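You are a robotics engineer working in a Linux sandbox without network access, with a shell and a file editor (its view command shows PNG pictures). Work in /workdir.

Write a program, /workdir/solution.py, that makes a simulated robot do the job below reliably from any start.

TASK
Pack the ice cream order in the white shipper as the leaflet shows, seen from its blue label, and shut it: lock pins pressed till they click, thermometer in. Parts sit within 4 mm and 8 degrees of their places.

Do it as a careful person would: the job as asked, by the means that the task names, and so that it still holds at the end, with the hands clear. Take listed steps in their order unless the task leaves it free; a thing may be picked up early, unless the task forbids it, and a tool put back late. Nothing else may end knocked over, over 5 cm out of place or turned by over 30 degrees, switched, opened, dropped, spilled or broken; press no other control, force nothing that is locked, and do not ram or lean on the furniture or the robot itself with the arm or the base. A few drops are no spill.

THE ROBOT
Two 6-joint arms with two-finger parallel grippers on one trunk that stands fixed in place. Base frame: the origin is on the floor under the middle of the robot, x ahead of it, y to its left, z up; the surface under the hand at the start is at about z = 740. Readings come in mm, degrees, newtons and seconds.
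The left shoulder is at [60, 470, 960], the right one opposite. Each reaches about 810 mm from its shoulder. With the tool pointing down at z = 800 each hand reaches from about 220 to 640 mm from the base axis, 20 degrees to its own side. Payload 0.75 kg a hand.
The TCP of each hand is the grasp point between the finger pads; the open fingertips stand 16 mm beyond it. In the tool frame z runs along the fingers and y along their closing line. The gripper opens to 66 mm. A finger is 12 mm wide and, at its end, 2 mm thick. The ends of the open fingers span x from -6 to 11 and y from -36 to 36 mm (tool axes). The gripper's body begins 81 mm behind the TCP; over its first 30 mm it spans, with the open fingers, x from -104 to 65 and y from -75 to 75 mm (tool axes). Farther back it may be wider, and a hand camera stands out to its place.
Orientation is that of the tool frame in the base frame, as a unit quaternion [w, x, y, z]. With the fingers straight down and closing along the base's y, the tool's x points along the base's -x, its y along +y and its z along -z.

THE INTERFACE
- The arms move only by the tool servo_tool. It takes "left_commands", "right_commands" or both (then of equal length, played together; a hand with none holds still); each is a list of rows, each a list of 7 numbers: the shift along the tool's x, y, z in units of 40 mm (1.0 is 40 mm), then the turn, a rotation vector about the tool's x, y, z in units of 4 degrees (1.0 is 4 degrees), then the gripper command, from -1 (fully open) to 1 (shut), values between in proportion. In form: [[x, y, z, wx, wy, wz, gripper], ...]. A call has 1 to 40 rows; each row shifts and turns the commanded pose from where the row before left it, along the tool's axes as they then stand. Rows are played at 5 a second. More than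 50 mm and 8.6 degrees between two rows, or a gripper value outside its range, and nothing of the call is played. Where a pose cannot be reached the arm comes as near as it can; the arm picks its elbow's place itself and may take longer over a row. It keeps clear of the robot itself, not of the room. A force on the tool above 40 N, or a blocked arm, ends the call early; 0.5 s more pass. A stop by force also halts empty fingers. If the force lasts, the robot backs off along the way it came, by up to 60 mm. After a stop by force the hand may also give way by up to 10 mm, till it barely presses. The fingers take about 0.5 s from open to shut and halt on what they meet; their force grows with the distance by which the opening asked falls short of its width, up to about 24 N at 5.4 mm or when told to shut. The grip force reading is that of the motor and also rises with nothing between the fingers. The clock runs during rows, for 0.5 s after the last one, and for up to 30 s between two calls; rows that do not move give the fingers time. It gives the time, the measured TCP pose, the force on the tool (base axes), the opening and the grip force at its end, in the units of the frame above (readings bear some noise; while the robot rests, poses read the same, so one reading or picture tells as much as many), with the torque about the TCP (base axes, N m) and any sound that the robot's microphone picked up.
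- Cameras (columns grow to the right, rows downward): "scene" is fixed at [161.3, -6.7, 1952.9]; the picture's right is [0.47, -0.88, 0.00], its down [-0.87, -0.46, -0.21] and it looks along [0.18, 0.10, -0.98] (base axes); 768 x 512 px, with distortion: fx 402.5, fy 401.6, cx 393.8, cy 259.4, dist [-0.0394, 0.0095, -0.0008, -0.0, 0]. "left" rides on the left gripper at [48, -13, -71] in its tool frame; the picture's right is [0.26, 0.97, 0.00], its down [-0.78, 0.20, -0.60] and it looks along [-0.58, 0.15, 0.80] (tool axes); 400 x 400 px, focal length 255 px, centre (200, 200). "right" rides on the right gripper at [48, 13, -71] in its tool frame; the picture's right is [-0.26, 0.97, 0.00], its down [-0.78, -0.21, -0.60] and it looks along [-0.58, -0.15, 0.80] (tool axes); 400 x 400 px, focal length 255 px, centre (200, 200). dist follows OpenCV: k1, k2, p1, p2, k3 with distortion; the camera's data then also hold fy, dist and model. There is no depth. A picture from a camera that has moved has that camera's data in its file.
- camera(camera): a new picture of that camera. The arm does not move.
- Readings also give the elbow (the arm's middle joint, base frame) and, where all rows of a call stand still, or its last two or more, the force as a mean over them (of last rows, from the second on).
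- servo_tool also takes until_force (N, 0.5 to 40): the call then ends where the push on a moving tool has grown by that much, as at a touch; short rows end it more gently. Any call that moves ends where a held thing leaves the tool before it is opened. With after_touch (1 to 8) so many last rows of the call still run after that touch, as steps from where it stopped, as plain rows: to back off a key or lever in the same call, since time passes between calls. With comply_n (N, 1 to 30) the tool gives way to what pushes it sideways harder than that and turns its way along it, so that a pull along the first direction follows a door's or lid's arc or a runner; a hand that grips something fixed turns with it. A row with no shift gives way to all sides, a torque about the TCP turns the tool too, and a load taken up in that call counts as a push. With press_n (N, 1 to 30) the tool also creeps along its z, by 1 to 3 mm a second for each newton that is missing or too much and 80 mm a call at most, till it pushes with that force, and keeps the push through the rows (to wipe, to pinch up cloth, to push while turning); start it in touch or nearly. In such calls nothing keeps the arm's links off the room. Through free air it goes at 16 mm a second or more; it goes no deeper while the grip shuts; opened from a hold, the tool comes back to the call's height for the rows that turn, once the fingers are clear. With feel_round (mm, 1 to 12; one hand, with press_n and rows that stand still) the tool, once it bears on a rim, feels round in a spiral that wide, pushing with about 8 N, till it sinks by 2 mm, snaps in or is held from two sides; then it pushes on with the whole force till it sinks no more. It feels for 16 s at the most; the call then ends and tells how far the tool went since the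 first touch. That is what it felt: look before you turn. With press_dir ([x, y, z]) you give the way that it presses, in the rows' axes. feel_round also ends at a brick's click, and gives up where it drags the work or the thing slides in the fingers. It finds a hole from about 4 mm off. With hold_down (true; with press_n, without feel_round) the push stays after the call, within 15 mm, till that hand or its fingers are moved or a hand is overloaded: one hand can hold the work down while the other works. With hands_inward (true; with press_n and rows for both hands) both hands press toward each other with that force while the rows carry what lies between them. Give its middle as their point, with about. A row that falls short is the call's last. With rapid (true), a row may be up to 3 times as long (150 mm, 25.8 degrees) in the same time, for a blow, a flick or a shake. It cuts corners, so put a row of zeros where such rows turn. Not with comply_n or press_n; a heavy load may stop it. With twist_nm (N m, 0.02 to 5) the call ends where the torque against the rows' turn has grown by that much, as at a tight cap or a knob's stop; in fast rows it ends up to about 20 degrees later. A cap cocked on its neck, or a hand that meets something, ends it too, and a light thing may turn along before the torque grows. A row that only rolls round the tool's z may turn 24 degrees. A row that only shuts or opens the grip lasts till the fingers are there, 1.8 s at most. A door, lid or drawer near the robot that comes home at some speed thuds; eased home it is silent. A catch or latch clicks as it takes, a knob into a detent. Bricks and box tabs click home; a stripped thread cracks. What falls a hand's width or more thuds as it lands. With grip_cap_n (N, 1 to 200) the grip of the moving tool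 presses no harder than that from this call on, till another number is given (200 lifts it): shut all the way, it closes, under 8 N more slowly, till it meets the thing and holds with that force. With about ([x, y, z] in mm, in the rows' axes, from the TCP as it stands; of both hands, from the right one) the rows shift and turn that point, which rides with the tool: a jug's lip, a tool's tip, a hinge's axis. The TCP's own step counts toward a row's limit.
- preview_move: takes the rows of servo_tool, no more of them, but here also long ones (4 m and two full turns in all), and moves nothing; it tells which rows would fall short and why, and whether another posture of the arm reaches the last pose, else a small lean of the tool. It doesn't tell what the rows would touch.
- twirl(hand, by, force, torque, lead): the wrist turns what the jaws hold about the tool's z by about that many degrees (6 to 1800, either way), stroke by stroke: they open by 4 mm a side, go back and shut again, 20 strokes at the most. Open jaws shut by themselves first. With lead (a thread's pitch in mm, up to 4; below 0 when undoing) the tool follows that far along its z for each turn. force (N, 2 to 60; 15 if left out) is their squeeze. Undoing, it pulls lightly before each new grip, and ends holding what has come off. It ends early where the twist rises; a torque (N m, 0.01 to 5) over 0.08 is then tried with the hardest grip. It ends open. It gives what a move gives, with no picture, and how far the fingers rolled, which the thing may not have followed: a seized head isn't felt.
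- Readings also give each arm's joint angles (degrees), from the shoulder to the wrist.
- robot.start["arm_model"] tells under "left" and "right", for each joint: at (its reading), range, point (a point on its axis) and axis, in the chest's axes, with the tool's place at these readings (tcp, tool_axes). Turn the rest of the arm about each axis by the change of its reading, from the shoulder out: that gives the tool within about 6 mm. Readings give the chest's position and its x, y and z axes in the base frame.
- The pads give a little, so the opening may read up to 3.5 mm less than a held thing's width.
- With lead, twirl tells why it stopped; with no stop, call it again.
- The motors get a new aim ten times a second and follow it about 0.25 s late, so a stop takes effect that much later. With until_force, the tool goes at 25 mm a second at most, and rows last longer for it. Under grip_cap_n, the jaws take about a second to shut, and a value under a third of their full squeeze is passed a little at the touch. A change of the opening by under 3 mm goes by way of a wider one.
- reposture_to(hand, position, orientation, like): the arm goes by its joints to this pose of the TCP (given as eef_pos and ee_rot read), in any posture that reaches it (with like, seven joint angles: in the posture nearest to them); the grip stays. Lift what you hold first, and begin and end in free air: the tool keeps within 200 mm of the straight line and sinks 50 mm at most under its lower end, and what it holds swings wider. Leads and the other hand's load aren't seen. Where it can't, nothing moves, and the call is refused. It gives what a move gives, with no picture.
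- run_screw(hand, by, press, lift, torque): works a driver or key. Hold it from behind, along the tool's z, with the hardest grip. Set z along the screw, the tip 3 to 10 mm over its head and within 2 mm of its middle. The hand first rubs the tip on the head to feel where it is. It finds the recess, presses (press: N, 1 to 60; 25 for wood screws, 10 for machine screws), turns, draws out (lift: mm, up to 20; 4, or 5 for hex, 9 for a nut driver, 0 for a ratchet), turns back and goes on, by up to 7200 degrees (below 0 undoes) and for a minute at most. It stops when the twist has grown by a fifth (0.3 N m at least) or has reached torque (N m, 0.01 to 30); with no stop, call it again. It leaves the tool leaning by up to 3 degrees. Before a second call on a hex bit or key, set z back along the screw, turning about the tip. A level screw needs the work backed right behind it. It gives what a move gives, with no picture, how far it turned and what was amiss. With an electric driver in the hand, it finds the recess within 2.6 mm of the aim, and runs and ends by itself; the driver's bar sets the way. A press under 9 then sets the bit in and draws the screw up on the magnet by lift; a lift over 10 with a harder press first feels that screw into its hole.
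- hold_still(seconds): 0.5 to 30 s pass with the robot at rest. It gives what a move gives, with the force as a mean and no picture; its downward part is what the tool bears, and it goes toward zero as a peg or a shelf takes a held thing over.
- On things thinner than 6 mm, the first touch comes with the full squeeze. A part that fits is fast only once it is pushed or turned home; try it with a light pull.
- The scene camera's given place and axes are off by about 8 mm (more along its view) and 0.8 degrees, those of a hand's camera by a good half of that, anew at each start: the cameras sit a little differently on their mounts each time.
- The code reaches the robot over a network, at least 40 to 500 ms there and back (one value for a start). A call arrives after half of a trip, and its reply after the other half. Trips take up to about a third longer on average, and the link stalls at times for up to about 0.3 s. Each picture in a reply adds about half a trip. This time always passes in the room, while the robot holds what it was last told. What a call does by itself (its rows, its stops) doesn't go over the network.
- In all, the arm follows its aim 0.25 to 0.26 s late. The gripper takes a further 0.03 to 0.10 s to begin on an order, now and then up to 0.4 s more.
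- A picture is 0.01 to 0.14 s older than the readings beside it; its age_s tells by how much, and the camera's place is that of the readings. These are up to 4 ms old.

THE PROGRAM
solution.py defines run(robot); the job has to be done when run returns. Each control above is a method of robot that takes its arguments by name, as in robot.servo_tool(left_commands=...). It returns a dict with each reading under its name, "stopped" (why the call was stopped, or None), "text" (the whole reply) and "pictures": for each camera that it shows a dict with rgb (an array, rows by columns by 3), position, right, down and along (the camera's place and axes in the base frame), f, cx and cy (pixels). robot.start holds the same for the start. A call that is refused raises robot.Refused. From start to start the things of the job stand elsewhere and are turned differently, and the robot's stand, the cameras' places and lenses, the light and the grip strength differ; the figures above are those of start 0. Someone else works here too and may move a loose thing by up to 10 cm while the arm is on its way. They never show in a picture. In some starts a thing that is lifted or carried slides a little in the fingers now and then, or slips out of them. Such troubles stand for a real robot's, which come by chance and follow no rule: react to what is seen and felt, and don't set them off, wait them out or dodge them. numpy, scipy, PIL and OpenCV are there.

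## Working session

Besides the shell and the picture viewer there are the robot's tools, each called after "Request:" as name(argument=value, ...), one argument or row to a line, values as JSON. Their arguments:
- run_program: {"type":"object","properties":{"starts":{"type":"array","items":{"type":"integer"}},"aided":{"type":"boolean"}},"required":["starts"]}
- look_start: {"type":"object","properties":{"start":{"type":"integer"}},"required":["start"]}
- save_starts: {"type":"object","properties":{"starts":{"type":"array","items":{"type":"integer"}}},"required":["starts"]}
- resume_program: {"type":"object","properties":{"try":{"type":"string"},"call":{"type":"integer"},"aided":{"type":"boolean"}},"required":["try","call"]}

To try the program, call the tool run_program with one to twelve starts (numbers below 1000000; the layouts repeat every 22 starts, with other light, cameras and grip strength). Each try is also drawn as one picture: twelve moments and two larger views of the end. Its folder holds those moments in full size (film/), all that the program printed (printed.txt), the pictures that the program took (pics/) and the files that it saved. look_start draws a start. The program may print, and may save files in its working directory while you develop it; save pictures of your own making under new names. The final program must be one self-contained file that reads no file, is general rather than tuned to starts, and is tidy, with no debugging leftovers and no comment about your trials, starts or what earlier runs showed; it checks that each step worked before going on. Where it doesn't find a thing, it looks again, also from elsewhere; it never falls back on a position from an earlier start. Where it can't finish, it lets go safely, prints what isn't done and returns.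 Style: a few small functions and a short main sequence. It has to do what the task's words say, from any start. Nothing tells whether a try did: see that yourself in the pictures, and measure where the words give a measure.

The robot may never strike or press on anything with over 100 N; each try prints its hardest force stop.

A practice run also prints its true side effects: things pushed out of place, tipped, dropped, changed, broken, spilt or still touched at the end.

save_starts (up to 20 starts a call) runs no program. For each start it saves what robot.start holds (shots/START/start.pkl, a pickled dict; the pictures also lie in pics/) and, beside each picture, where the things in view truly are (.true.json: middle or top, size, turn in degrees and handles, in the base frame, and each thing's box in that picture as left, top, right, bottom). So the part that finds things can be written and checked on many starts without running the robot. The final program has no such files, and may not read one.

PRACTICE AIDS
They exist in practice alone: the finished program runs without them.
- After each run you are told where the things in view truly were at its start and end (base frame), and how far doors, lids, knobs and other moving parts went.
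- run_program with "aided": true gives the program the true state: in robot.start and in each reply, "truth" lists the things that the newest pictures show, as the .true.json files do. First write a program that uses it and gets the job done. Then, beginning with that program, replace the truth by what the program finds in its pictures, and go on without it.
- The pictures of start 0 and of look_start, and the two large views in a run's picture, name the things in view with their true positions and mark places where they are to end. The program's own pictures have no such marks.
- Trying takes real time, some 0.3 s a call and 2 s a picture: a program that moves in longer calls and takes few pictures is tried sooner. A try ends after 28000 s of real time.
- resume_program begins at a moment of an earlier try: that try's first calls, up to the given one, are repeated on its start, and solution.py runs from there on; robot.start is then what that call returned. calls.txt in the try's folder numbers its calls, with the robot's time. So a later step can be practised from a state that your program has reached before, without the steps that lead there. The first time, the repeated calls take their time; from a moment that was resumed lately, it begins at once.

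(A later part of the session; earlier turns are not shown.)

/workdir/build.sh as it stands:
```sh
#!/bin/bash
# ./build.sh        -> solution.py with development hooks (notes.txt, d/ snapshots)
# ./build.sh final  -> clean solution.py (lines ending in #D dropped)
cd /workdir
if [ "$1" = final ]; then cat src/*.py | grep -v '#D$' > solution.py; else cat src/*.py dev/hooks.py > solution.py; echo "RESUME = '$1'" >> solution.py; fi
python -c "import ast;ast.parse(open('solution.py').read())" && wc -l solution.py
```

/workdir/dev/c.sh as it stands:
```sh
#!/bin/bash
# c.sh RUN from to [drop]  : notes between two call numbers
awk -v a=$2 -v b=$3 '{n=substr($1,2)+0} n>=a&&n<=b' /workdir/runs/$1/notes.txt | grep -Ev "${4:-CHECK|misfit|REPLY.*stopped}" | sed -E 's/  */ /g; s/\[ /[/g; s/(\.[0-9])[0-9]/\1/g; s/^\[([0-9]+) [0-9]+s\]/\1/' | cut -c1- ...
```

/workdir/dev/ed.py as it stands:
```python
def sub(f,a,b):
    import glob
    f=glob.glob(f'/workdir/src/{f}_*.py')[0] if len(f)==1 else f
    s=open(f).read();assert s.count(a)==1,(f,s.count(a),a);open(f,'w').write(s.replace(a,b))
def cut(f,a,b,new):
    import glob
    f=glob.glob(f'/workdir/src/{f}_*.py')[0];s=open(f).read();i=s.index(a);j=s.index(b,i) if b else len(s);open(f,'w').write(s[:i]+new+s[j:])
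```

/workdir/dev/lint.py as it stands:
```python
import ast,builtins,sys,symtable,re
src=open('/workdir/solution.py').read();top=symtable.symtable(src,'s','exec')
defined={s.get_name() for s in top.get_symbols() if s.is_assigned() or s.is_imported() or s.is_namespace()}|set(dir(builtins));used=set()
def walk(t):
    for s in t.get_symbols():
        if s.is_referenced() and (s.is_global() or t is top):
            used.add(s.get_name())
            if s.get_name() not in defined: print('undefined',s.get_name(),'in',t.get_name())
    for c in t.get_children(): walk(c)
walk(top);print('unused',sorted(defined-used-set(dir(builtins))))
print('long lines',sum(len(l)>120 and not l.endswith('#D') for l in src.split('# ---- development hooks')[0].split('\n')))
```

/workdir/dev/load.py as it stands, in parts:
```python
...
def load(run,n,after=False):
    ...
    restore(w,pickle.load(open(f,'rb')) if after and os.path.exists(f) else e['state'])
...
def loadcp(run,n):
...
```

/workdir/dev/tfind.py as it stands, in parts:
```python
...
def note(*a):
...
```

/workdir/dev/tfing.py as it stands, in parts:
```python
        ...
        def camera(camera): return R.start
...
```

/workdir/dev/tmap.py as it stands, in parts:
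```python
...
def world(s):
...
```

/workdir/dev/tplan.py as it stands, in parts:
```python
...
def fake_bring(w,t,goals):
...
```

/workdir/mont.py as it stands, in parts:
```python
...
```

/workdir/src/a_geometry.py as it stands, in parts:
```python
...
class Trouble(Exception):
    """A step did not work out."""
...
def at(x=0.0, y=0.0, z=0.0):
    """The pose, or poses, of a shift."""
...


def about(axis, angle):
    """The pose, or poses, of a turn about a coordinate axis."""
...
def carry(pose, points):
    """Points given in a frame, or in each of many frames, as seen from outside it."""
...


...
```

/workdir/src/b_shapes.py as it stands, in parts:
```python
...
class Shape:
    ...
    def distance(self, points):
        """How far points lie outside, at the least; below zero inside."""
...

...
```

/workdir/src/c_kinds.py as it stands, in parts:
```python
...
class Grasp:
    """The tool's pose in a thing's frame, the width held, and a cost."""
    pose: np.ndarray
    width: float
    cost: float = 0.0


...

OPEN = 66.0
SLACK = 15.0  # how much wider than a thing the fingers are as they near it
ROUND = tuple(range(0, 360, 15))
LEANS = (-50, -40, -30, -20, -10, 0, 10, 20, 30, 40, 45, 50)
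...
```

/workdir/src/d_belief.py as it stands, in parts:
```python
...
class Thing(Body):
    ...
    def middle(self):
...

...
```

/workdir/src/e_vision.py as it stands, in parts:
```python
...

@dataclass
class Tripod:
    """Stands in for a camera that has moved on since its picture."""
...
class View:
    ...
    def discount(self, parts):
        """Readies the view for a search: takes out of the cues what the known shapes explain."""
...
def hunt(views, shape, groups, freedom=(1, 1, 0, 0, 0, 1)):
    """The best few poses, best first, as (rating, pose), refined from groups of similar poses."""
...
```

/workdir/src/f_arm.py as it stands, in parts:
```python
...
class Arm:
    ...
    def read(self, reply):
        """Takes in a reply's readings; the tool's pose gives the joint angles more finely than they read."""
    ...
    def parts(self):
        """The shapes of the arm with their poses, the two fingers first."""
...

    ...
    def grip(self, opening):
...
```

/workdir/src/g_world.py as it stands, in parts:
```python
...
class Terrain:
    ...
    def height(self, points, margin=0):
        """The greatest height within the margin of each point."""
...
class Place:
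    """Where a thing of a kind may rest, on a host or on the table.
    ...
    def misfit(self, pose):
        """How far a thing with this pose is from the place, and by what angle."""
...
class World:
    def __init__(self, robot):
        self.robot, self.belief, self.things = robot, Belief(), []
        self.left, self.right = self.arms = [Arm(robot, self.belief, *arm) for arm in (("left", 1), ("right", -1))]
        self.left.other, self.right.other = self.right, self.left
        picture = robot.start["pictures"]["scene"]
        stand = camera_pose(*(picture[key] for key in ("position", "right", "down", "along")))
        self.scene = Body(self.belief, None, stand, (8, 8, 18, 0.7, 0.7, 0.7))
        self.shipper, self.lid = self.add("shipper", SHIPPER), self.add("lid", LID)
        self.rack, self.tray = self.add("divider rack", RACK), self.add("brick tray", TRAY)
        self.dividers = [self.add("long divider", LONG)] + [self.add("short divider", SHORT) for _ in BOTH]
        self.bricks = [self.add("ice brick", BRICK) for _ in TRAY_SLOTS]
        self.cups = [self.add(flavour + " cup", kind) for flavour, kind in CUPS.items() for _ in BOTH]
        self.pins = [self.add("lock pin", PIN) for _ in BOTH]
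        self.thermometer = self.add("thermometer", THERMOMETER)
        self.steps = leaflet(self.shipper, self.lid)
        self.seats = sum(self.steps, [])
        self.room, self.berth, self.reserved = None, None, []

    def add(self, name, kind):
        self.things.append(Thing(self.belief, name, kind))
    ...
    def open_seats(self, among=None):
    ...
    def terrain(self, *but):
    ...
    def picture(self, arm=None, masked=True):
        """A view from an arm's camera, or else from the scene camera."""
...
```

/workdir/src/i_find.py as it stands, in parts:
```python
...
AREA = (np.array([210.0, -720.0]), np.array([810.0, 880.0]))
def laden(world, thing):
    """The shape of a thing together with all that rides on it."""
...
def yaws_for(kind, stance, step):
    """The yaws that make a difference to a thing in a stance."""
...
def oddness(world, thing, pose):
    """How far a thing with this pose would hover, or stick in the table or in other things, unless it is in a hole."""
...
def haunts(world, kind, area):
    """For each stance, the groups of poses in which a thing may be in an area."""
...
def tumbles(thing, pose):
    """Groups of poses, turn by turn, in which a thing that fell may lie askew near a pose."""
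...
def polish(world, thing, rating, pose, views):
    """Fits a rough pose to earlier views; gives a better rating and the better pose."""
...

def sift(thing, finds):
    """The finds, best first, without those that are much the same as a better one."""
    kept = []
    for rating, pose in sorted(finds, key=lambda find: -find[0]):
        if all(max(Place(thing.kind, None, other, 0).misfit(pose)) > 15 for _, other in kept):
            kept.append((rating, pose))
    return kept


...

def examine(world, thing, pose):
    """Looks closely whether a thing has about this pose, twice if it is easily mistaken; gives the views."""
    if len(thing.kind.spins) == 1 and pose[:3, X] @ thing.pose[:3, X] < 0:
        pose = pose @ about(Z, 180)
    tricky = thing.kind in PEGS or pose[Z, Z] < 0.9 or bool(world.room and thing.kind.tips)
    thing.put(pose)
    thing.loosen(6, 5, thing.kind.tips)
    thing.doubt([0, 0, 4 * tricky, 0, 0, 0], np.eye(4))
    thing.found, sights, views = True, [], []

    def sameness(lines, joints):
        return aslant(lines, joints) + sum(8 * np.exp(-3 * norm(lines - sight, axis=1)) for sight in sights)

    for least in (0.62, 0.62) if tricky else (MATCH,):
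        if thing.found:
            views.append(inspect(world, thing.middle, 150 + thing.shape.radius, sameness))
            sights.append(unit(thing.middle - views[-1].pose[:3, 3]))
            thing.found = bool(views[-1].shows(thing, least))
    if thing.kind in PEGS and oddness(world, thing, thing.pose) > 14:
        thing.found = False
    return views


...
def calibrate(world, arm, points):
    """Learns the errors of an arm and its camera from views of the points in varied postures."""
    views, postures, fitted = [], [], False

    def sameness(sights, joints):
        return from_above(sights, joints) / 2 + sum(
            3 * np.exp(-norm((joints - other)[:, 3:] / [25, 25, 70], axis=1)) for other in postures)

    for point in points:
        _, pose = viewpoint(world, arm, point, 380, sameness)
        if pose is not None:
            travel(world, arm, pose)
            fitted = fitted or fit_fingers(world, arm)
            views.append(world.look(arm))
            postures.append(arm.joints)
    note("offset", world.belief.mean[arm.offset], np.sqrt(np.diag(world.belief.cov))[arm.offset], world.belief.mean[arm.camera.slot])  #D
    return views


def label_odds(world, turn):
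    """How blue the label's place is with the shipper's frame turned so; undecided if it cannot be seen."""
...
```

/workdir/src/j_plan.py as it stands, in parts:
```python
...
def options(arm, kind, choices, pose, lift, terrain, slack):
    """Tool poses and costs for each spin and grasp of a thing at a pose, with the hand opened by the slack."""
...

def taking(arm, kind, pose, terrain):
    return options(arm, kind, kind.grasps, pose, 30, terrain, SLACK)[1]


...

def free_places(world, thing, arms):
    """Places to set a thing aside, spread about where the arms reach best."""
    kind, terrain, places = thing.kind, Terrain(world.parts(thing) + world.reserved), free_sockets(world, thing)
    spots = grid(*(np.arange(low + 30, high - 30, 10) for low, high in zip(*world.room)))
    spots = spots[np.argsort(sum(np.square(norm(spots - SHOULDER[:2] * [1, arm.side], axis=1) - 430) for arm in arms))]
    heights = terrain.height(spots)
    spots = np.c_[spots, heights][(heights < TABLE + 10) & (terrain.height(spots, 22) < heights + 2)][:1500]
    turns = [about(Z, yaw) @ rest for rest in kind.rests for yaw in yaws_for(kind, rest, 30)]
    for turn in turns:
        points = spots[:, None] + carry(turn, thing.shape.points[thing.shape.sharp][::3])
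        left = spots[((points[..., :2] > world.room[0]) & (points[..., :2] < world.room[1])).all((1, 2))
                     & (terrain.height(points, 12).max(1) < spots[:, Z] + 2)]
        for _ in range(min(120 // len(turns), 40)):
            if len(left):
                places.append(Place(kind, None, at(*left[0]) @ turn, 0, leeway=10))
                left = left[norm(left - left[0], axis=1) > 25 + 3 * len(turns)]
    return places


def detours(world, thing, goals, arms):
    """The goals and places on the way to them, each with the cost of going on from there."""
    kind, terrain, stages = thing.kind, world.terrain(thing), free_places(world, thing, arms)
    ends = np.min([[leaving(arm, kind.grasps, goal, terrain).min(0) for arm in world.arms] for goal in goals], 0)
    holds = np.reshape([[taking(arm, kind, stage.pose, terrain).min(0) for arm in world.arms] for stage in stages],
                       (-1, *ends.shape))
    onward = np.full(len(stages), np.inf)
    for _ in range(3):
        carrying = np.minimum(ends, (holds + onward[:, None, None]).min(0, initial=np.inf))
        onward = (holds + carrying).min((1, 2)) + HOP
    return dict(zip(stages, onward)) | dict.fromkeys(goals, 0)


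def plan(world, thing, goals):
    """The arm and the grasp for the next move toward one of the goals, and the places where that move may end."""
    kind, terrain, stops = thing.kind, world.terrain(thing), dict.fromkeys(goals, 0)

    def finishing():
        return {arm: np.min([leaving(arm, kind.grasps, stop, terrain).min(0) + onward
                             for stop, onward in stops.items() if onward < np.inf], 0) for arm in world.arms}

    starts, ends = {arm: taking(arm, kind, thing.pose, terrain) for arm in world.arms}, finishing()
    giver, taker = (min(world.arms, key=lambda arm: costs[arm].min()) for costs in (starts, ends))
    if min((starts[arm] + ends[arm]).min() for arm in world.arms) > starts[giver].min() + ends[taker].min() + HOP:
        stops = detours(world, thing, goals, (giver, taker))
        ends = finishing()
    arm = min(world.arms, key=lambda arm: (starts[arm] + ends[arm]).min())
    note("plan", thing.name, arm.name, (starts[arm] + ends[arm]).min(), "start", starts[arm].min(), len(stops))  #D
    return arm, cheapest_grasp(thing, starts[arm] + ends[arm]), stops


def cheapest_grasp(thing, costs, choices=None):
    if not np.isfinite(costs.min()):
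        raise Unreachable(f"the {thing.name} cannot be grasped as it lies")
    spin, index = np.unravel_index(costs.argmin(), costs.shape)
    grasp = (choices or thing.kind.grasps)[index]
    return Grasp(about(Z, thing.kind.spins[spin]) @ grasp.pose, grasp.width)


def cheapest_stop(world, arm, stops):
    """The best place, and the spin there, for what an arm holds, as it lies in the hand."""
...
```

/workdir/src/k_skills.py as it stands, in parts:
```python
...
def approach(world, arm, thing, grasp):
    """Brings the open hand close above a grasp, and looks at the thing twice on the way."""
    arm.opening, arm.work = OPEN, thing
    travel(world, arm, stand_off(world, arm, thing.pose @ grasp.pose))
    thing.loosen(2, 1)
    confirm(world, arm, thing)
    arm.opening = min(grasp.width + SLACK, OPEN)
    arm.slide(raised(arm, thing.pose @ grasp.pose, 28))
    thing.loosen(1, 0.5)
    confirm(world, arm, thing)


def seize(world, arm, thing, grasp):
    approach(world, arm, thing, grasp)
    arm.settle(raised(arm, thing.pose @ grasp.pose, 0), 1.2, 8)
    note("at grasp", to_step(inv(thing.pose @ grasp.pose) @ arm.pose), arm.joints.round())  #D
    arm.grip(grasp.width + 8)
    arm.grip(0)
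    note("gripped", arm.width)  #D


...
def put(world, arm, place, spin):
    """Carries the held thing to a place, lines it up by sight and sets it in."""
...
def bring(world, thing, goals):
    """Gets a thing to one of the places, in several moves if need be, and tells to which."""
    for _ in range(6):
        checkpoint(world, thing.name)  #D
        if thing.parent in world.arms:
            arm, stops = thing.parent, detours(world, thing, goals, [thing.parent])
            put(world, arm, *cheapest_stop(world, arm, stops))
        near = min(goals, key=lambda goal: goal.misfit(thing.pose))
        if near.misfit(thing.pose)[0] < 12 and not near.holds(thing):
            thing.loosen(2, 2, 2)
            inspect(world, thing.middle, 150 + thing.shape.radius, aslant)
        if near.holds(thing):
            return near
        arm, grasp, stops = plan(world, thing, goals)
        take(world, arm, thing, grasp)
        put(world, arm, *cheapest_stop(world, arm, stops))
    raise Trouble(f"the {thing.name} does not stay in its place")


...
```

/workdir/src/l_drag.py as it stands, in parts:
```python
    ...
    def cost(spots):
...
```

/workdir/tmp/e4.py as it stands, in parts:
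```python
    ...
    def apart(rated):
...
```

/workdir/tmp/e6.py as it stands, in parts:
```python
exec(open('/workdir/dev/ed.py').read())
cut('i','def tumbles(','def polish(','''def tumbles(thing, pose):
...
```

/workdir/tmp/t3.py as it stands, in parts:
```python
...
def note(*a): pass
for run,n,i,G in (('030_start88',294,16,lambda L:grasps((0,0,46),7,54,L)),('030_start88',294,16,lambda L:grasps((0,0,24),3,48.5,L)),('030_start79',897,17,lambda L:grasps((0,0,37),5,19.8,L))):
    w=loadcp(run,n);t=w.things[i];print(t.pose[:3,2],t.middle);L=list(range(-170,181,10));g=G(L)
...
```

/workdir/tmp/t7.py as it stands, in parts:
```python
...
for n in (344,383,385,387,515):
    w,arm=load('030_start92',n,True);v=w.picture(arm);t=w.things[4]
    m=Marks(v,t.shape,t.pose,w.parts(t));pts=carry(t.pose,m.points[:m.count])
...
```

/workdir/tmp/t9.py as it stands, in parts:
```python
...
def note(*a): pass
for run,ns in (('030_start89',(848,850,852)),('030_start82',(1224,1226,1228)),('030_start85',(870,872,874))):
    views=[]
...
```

```bash
cd /workdir; cat > tmp/e7.py <<'E'
exec(open('/workdir/dev/ed.py').read())
cut('i','def sift(','def examine(','''def apart(world, thing, finds):
    """The finds whose place is taken neither by another thing nor by an earlier find."""
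    taken = world.parts()
    for rating, pose in finds:
        if all(shape.distance(carry(inv(place) @ pose, thing.shape.bulk)) > 1.5 for shape, place in taken):
            taken.append((thing.shape, pose))
            yield rating, pose


def fallen_near(world, thing, views, finds):
    """Polished finds, upright or askew, near the best of some rough ones."""
    for find in finds[:3 // len(thing.kind.stances)]:
        askew = hunt(views, thing.shape, tumbles(thing, find[1]), np.ones(6))
        for rating, pose in [find] + [other for other in askew if oddness(world, thing, other[1]) < 16][:4]:
            yield polish(world, thing, rating, pose, views)


def sift(thing, finds):
    """The finds, best first, without those that are much the same as a better one."""
    kept = []
    for rating, pose in sorted(finds, key=lambda find: -find[0]):
        if all(max(Place(thing.kind, None, other, 0).misfit(pose)) > 15 for _, other in kept):
            kept.append((rating, pose))
    return kept


def candidates(world, thing, views, area):
    """Likely poses of a lost thing in an area, best first, with their ratings."""
    finds = []
    for view in views:
        view.discount(world.parts())
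    for groups in haunts(world, thing.kind, area):
        rough = list(apart(world, thing, hunt(views, laden(world, thing), groups)))
        if thing.kind.tips and world.room and area is not AREA:
            rough = list(fallen_near(world, thing, views, rough))
        finds = sift(thing, finds + rough)
        if finds and finds[0][0] > 0.35 and area is AREA:
            break
    note("candidates", thing.name, *[(round(float(r), 2), carry(p, thing.shape.middle).round(), round(float(np.degrees(np.arccos(np.clip(p[2, 2], -1, 1)))))) for r, p in finds[:3]], [getattr(v, "number", 0) for v in views][:4])  #D
    return finds


''')
sub('i','''    note("offset", world.belief.mean[arm.offset], np.sqrt(np.diag(world.belief.cov))[arm.offset], world.belief.mean[arm.camera.slot])  #D
''','''    note("offset", world.belief.mean[arm.offset], np.sqrt(np.diag(world.belief.cov))[arm.offset], world.belief.mean[arm.camera.slot])  #D
    if np.median([0] + [share for view in views for share in view.shares.values() if share is not None]) < world.demand:
        world.demand -= 0.05
        raise Trouble(f"the {arm.name} camera's pictures do not agree")
''')
sub('g','''        self.room, self.berth, self.reserved = None, None, []
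''','''        self.room, self.berth, self.reserved = None, None, []
        self.demand = 0.78  # the share of edges that have to match for an arm's errors to count as learnt
''')
E
python tmp/e7.py; python dev/tfind.py 9; cat dev/tplan.py; cat dev/ideal.py
```

```text
9 82 1372 th19 true (array([334., 155., 787.]), 180) | 0.53 d5 t177; 0.35 d285 t95; 0.33 d260 t106; 6s
# plans the whole job on ideal worlds
exec(open('/workdir/dev/ideal.py').read())
def note(*a): pass
def fake_bring(w,t,goals):
    out=''
    for k in range(5):
        try: arm,g,stops=plan(w,t,goals)
        except Trouble as e: return out+'FAIL'
        c0=taking(arm,t.kind,t.pose,w.terrain(t)).min()
        t.put(arm.pose@inv(g.pose),arm);arm.held,arm.grasp=t,g
        try: p,spin=cheapest_stop(w,arm,stops)
        except Trouble: arm.held=None;t.put(goals[0].pose);return out+'FAIL2'
        c=leaving(arm,[g],p,w.terrain()).min();arm.held=None;t.put(p.pose@spin,p.host)
        out+='%s%d/%d'%(arm.name[0].upper(),c0,c)+('(%d,%s)'%(np.degrees(np.arctan2(g.pose[Z,X]*-1,-g.pose[Z,Z])),'H' if p.host else round(p.pose[Z,Z])))*(t.kind is THERMOMETER)
        if p in goals: return out
    return out+'LOOP'
for s in map(int,sys.argv[1:] or range(22)):
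    t0=time.time();w=ideal(s);w.room[1][X]=BACK;print(s,end=' ')
    T=json.load(open(f'/workdir/shots/{s}/pics/000_scene.true.json'))['things'];q=[q for q in T if 'therm' in q['name']][0];th=w.thermometer
    if q['tilt']>170: th.put(at(*q['centre'][:2],TABLE)@THERMOMETER.rests[1])
    elif q['tilt']>80: P=about(Z,q['yaw'])@THERMOMETER.rests[0];th.put(at(*(q['centre']-carry(P,th.shape.middle)))@P)
    for p,k in zip(w.pins,PIN.sockets):
        if not p.found: p.put(w.rack.pose@k);p.found=True
    while w.open_seats():
        seats=next(filter(None,map(w.open_seats,w.steps)))
        if not w.berth:
            for k in range(3):
                small=[t for t in w.cups+w.pins+[th] if t.found];r=drag_route(w,small)
                if r:
                    w.reserved=[(SHIPPER.shape,p) for p in r]+[(LID.shape,r[-1]@at(z=85))];sw=Terrain(w.reserved);shut=Terrain(w.reserved[-1:])
                    for t in small:
                        if sw.height(carry(t.pose,t.shape.corners),10).max()>TABLE or t not in w.cups and not handy(w,t.kind,t.pose,shut):
                            ter=Terrain(w.parts(t)+w.reserved);print('aside',tag(w,t),fake_bring(w,t,[p for p in free_places(w,t,w.arms) if handy(w,t.kind,p.pose,ter)]),end=' ')
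                    w.reserved=[];w.shipper.put(r[-1]);print('drag',spot_of(r[-1]).round(),end=' ')
                else: break
            w.berth=1
        sp=[t for t in w.things if any(t.kind is seat.kind for seat in seats) and not t.home]
        for t in sorted(sp,key=lambda t:abs(t.middle-w.shipper.middle)[Y]):
            G=[k for k in seats if k.kind is t.kind]
            if not t.found: break
            o=fake_bring(w,t,G);print(tag(w,t)[:2],o,end=' ')
            if o!='FAIL': break
        t.home=min(G,key=lambda k:k.misfit(t.pose));t.put(t.home.pose,t.home.host)
    print('%ds'%(time.time()-t0),flush=True)
# world built from the truth of a saved start
exec(open('/workdir/dev/load.py').read())
def ideal(s):
    class R: start=pickle.load(open(f'/workdir/shots/{s}/start.pkl','rb'))
    w=World(R);T=json.load(open(f'/workdir/shots/{s}/pics/000_scene.true.json'))['things'];used=[]
    for t in w.things:
        c=[q for q in T if all(k in q["name"] for k in t.name.split()) and q not in used]
        if c:
            q=c[0];used.append(q);t.put(at(*q['centre'][:2],q['foot_top_z'][0])@about(Z,q['yaw']));t.found=True
    w.rack.put(w.dividers[0].pose@inv(RACK_SLOTS[0]));w.tray.put(w.bricks[0].pose@inv(TRAY_SLOTS[0]));w.rack.found=w.tray.found=True
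    corners = np.vstack([carry(thing.pose, thing.shape.corners) for thing in w.things[:4]])[:, :2]
    w.room = corners.min(0), corners.max(0)
    return w
```

```bash
cd /workdir; cat > tmp/e8.py <<'E'
exec(open('/workdir/dev/ed.py').read())
sub('c','''    """The tool's pose in a thing's frame, the width held, and a cost."""
    pose: np.ndarray
    width: float
    cost: float = 0.0
''','''    """The tool's pose in a thing's frame, the width held, a cost, and how much wider the fingers are at first."""
    pose: np.ndarray
    width: float
    cost: float = 0.0
    slack: float = SLACK
''')
sub('c','''OPEN = 66.0
SLACK = 15.0  # how much wider than a thing the fingers are as they near it
''','')
sub('c','''@dataclass
class Grasp:''','''OPEN, SLACK = 66.0, 15.0


@dataclass
class Grasp:''')
sub('k','min(grasp.width + SLACK, OPEN)','min(grasp.width + grasp.slack, OPEN)')
sub('k','arm.grip(grasp.width + 8)','arm.grip(min(grasp.width + 8, arm.opening))')
sub('j','''def taking(arm, kind, pose, terrain):
    return options(arm, kind, kind.grasps, pose, 30, terrain, SLACK)[1]''','''def taking(arm, kind, pose, terrain, slack=SLACK):
    return options(arm, kind, kind.grasps, pose, 30, terrain, slack)[1]''')
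cut('j','    turns = [about(Z, yaw) @ rest for','def detours(','''    for rest in [rest for rest in kind.rests if min(rest[Z, Z], thing.pose[Z, Z]) > 0.85] or kind.rests:
        turns = about(Z, yaws_for(kind, rest, 30)) @ rest
        for turn in turns:
            points = spots[:, None] + carry(turn, thing.shape.points[thing.shape.sharp][::3])
            left = spots[((points[..., :2] > world.room[0]) & (points[..., :2] < world.room[1])).all((1, 2))
                         & (terrain.height(points, 12).max(1) < spots[:, Z] + 2)]
            for _ in range(min(120 // len(turns), 40)):
                if len(left):
                    places.append(Place(kind, None, at(*left[0]) @ turn, 0, leeway=10))
                    left = left[norm(left - left[0], axis=1) > 25 + 3 * len(turns)]
    return places


''')
sub('j','''    starts, ends = {arm: taking(arm, kind, thing.pose, terrain) for arm in world.arms}, finishing()
''','''    slack = SLACK if any(taking(arm, kind, thing.pose, terrain).min() < np.inf for arm in world.arms) else SLACK / 2
    starts, ends = {arm: taking(arm, kind, thing.pose, terrain, slack) for arm in world.arms}, finishing()
''')
sub('j','''    return arm, cheapest_grasp(thing, starts[arm] + ends[arm]), stops
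''','''    return arm, cheapest_grasp(thing, starts[arm] + ends[arm], slack=slack), stops
''')
sub('j','def cheapest_grasp(thing, costs, choices=None):','def cheapest_grasp(thing, costs, choices=None, slack=SLACK):')
sub('j','@ grasp.pose, grasp.width)','@ grasp.pose, grasp.width, slack=slack)')
E
python tmp/e8.py; cat > dev/trecover.py <<'E'
# plans the way home of things that fell
exec(open('/workdir/dev/tplan.py').read().split('for s in map')[0])
for run,n,i in (('030_start88',294,16),('030_start79',897,17)):
    w=loadcp(run,n);t=w.things[i];t0=time.time();print(run,fake_bring(w,t,[s for s in w.open_seats() if s.kind is t.kind]),time.time()-t0)
for run,ns,i in (('030_start92',(381,383,385),15),('030_start94',(471,473,475),11),('030_start82',(531,533,535),14),('030_start82',(1372,1374,1376),19)):
    views=[]
    for n in ns: w,arm=load(run,n,True);views.append(w.picture(arm))
    t=w.things[i];t.found=False;l=t.middle[:2];t.put(candidates(w,t,views,(l-210,l+200))[0][1]);t.found=True
    t0=time.time();print(run,t.pose[2,2],fake_bring(w,t,[s for s in w.open_seats() if s.kind is t.kind]),time.time()-t0,flush=True)
E
python dev/trecover.py 2>&1 | head -30
```

```text
Traceback (most recent call last):
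  File "/workdir/dev/trecover.py", line 4, in <module>
    w=loadcp(run,n);t=w.things[i];t0=time.time();print(run,fake_bring(w,t,[s for s in w.open_seats() if s.kind is t.kind]),time.time()-t0)
                                                           ~~~~~~~~~~^^^^^^^^^^^^^^^^^^^^^^^^^^^^^^^^^^^^^^^^^^^^^^^^^^^^^
  File "<string>", line 14, in fake_bring
OverflowError: cannot convert float infinity to integer
```

```bash
cd /workdir; sed -i "s|'%s%d/%d'%|'%s%.0f/%.0f'%|" dev/tplan.py; python dev/trecover.py 2>&1 | head -30
```

```text
030_start88 Rinf/0L1/4 4.654419183731079
030_start79 Linf/0L0/5 6.082920074462891
030_start92 0.6536661802728364 L2/2 0.5508415699005127
030_start94 -0.7549960026608441 L1/2L1/5 4.857069492340088
030_start82 0.6719683623806737 L0/2 0.5641696453094482
030_start82 -0.9982685549171046 L2/2(-130,0)L0/4(50,H) 7.196349382400513
```

```bash
cd /workdir; for r in 92 95; do n=$(grep -m1 "cannot be set down" runs/030_start$r/notes.txt | sed -E 's/^\[([0-9]+).*/\1/'); dev/c.sh 030_start$r $((n-22)) $((n+3)) | cut -c1-170 | tail -16; done
```

```text
596 look R sh0:87 brtr3:86 chcu14:78 picu16:88 li1:100 icbr7:93 shdi5:97 lodi4:36! shdi6:71 stcu12:84 stcu11:82
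597 look L sh0:82 brtr3:73 dira2:50! lodi4:14! lopi18:54! stcu12:95 icbr7:73 stcu11:56
599 look R sh0:86 brtr3:85 chcu14:84 picu16:92 li1:100 icbr7:94 shdi5:97 shdi6:77 lodi4:53! stcu12:64 stcu11:43!
599 found in hand 20 [-10.5 0.0 3.3 0.1 53.7 0.2]
600 look L sh0:87 dira2:50! lodi4:9! brtr3:46! stcu11:99
600 MISHAP the strawberry cup has swung in the fingers
601 look S li1:85 sh0:88 dira2:85 brtr3:73 icbr7:90 icbr8:86 icbr9:88 icbr10:87 chcu13:71 th19:77 picu15:0! lopi17:86 picu16:100
601 STOCK pistachio cup True 2
601 MISHAP the strawberry cup cannot be set down as it is held
602 look S li1:85 sh0:87 dira2:85 brtr3:75 icbr7:90 icbr8:86 icbr9:88 icbr10:87 chcu13:74 th19:77 picu15:0! picu16:100 lopi17:86
602 MISHAP the strawberry cup cannot be set down as it is held
603 look S li1:85 sh0:87 dira2:84 brtr3:73 icbr7:90 icbr8:85 icbr9:88 icbr10:87 chcu13:71 th19:77 picu15:0! picu16:100 lopi17:86
603 STOCK pistachio cup True 2
603 MISHAP the strawberry cup cannot be set down as it is held
604 look S li1:85 sh0:88 dira2:84 brtr3:73 icbr7:90 icbr8:85 icbr9:86 icbr10:87 chcu13:71 th19:73 picu15:0! picu16:100 lopi17:86
604 MISHAP the strawberry cup cannot be set down as it is held
580 lower [-0.2 -0.0 4.2 -0.0 0.1 -0.2] [-0. 0. -0.]
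581 lower [-0.4 -1.0 4.1 -0.2 0.3 -0.0] [-0.0 0.1 -2.1]
582 wiggled [-0.6 1.3 3.5 0.5 0.0 0.3]
583 lower [-0.7 0.7 3.6 0.3 0.1 0.4] [0. 0. -0.]
584 lower [-0.8 0.4 3.5 0.2 0.1 0.5 ] [0.3 0.3 -1.8]
585 lower [-1.0 -0.3 3.2 0.1 0.4 0.4] [0.6 0.7 -3. ]
587 look R sh0:85 dira2:96 li1:78 shdi5:90 th19:83 lodi4:69
588 look L sh0:70 lodi4:67
588 MISHAP the long divider has swung in the fingers
589 look S li1:91 dira2:77 sh0:77 shdi5:30! shdi6:0! icbr10:87 chcu13:87 th19:81 icbr9:100 lopi17:92 lodi4:60
589 STOCK short divider True 2
591 look R dira2:96 sh0:80 shdi6:82 li1:91 shdi5:87 th19:85 lopi17:100
593 look R dira2:99 shdi6:89 shdi5:95 lopi18:98 sh0:98 lopi17:100
593 REFOUND shdi6 [317. 212. 768.] 3 true ([314.0, 212.0, 768.0], 0, -90.0)
593 MISHAP the long divider cannot be set down as it is held
595 END real 1772 cpu 144
```

```bash
cd /workdir; cat > tmp/e9.py <<'E'
exec(open('/workdir/dev/ed.py').read())
sub('j','''def free_places(world, thing, arms):''','''def free_places(world, thing, arms, rests=None):''')
sub('j','''    for rest in [rest for rest in kind.rests if''','''    for rest in rests or [rest for rest in kind.rests if''')
sub('j','''def detours(''','''def last_resorts(world, arm):
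    """Places, with a high cost, where the held thing can be laid down just as it hangs in the fingers."""
    shape, hang = arm.held.shape, about(Y, 180) @ arm.held.local
    rest = at(*-carry(hang, shape.middle)[:2], -carry(hang, shape.corners)[:, Z].min()) @ hang
    return dict.fromkeys(free_places(world, arm.held, [arm], [rest]), 100)


def detours(''')
sub('k','''            put(world, arm, *cheapest_stop(world, arm, stops))
        near =''','''            put(world, arm, *cheapest_stop(world, arm, last_resorts(world, arm) | {
                stop: cost for stop, cost in stops.items() if cost < np.inf}))
        near =''')
sub('k','''            put(world, arm, *cheapest_stop(world, arm, last_resorts(world, arm) | {
                stop: cost for stop, cost in stops.items() if cost < np.inf}))
''','''            put(world, arm, *cheapest_stop(world, arm, stops | last_resorts(world, arm)))
''')
E
python tmp/e9.py; cat > tmp/t10.py <<'E'
exec(open('/workdir/dev/load.py').read())
def note(*a): print(*a)
for run,n in (('030_start92',601),('030_start95',593)):
    w=loadcp(run,n);arm=w.left;t=arm.held;t0=time.time()
    s=detours(w,t,[s for s in w.open_seats() if s.kind is t.kind],[arm]);l=last_resorts(w,arm);print(len(s),len(l))
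    cheapest_stop(w,arm,s|l);cheapest_stop(w,arm,l);print(time.time()-t0)
E
python tmp/t10.py | head; (python dev/tplan.py 1 4 6 14 > tmp/o1.txt 2>&1 & python dev/tplan.py 12 15 19 20 > tmp/o2.txt 2>&1; wait); cat tmp/o1.txt tmp/o2.txt | head -20
```

```text
142 101
stop [ 422.45  -49.72  770.   -119.62    0.    134.5 ] 12.375906594915284 11.47242887383108
stop [476.06  83.88 760.11  64.93   1.42  -0.56] 100.2072380486126 100
2.259397506713867
2 24
stop [403.23 469.15 773.31  -0.26 -18.68   0.29] 100.00329247104256 100
stop [403.23 469.15 773.31  -0.26 -18.68   0.29] 100.00329247104256 100
0.6551859378814697
1 drag [573. 221. -84.] lo L0/0 sh L0/0 sh L0/0 ch L1/2 pi L0/2 st R0/0L0/2 st R0/0L0/2 ch R0/0L1/2 pi R0/0L0/3 ic R3/3L0/0 ic R1/1L0/0 ic R1/1L0/2 ic R0/1L2/9 li L0/0 lo L0/1 lo R0/8 th L1/0(90,0)L0/4(50,H) 41s
4 aside th19 L2/0(-180,-1) drag [569. 272.  96.] lo L0/0 sh L0/0 sh L0/0 pi L0/1 st L1/2 pi R0/0L0/2 ch R0/0L0/2 st R0/0L0/2 ch R0/0L0/2 ic R3/2L1/1 ic R1/1L1/1 ic R1/1L1/2 ic R0/1L2/6 li L0/0 lo L0/1 lo L0/6 th L1/2(-130,0)L0/4(50,H) 42s
6 aside th19 L2/0(-180,-1) drag [582. 343. -78.] lo L0/0 sh L0/0 sh L0/0 ch L0/1 pi L0/1 pi L0/2 st R0/0L0/1 ch L1/2 st R0/0L0/1 ic L2/3 ic L4/6 ic R3/2L0/0 ic R1/1L1/5 li L0/0 lo L0/1 lo L0/3 th L2/2(-130,0)L0/4(50,H) 29s
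14 drag [568. 283. -84.] lo L0/0 sh L0/0 sh L0/0 pi L0/1 pi R0/0L0/2 st L1/3 ch R0/0L0/1 ch R0/0L0/2 st R0/0L0/1 ic R3/2L1/1 ic R1/1L1/1 ic R1/1L1/1 ic R0/1L1/5 li L0/0 lo L0/1 lo L0/3 th L1/0(70,0)L0/4(50,H) 31s
12 aside th19 L0/0(-180,-1) drag [571. 416. -80.] lo L0/0 sh L0/0 sh L0/0 pi L0/1 st L0/1 pi L0/2 st R0/0L0/1 ch L1/2 ch R0/0L0/1 ic L2/3 ic L4/6 ic R3/2L0/0 ic R1/1L1/5 li L0/0 lo L0/1 lo L0/2 th L2/2(-130,0)L0/4(50,H) 38s
15 aside th19 L6/0(70,0) drag [565. 304. -84.] lo L0/0 sh L0/0 sh L0/0 ch L1/2 pi L0/1 st L1/3 pi R0/0L0/2 ch R0/0L0/2 st R0/0L0/2 ic R3/2L1/1 ic R1/1L1/1 ic R1/1L1/1 ic R0/1L1/4 li L0/0 lo L0/1 lo L0/3 th L4/1(110,0)L0/4(50,H) 38s
19 drag [569. 260. -85.] lo L0/0 sh L0/0 sh L0/0 ch L1/2 pi L0/2 st L1/2 st R0/0L0/2 ch R0/0L0/2 pi R0/0L0/2 ic R3/2L1/1 ic R1/1L1/1 ic R1/1L1/2 ic R0/1L2/7 li L0/0 lo L0/1 lo L0/5 th L0/3(45,H) 29s
20 drag [571. 305. -81.] lo L0/0 sh L0/0 sh L0/0 ch L1/2 pi L1/2 ch R0/0L0/2 st R0/0L0/2 pi R0/0L0/2 st R0/0L0/2 ic R3/2L1/1 ic R1/1L1/2 ic R1/1L1/1 ic R0/1L1/4 li L0/0 lo L0/1 lo L0/3 th L0/0(-89,0)L0/4(50,H) 39s
```

```bash
cd /workdir; ./build.sh; python dev/lint.py | head -20; cp -r src old/src_033
```

```text
2260 solution.py
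unused ['keep_views', 'report', 'run', 'traceback']
long lines 10
```

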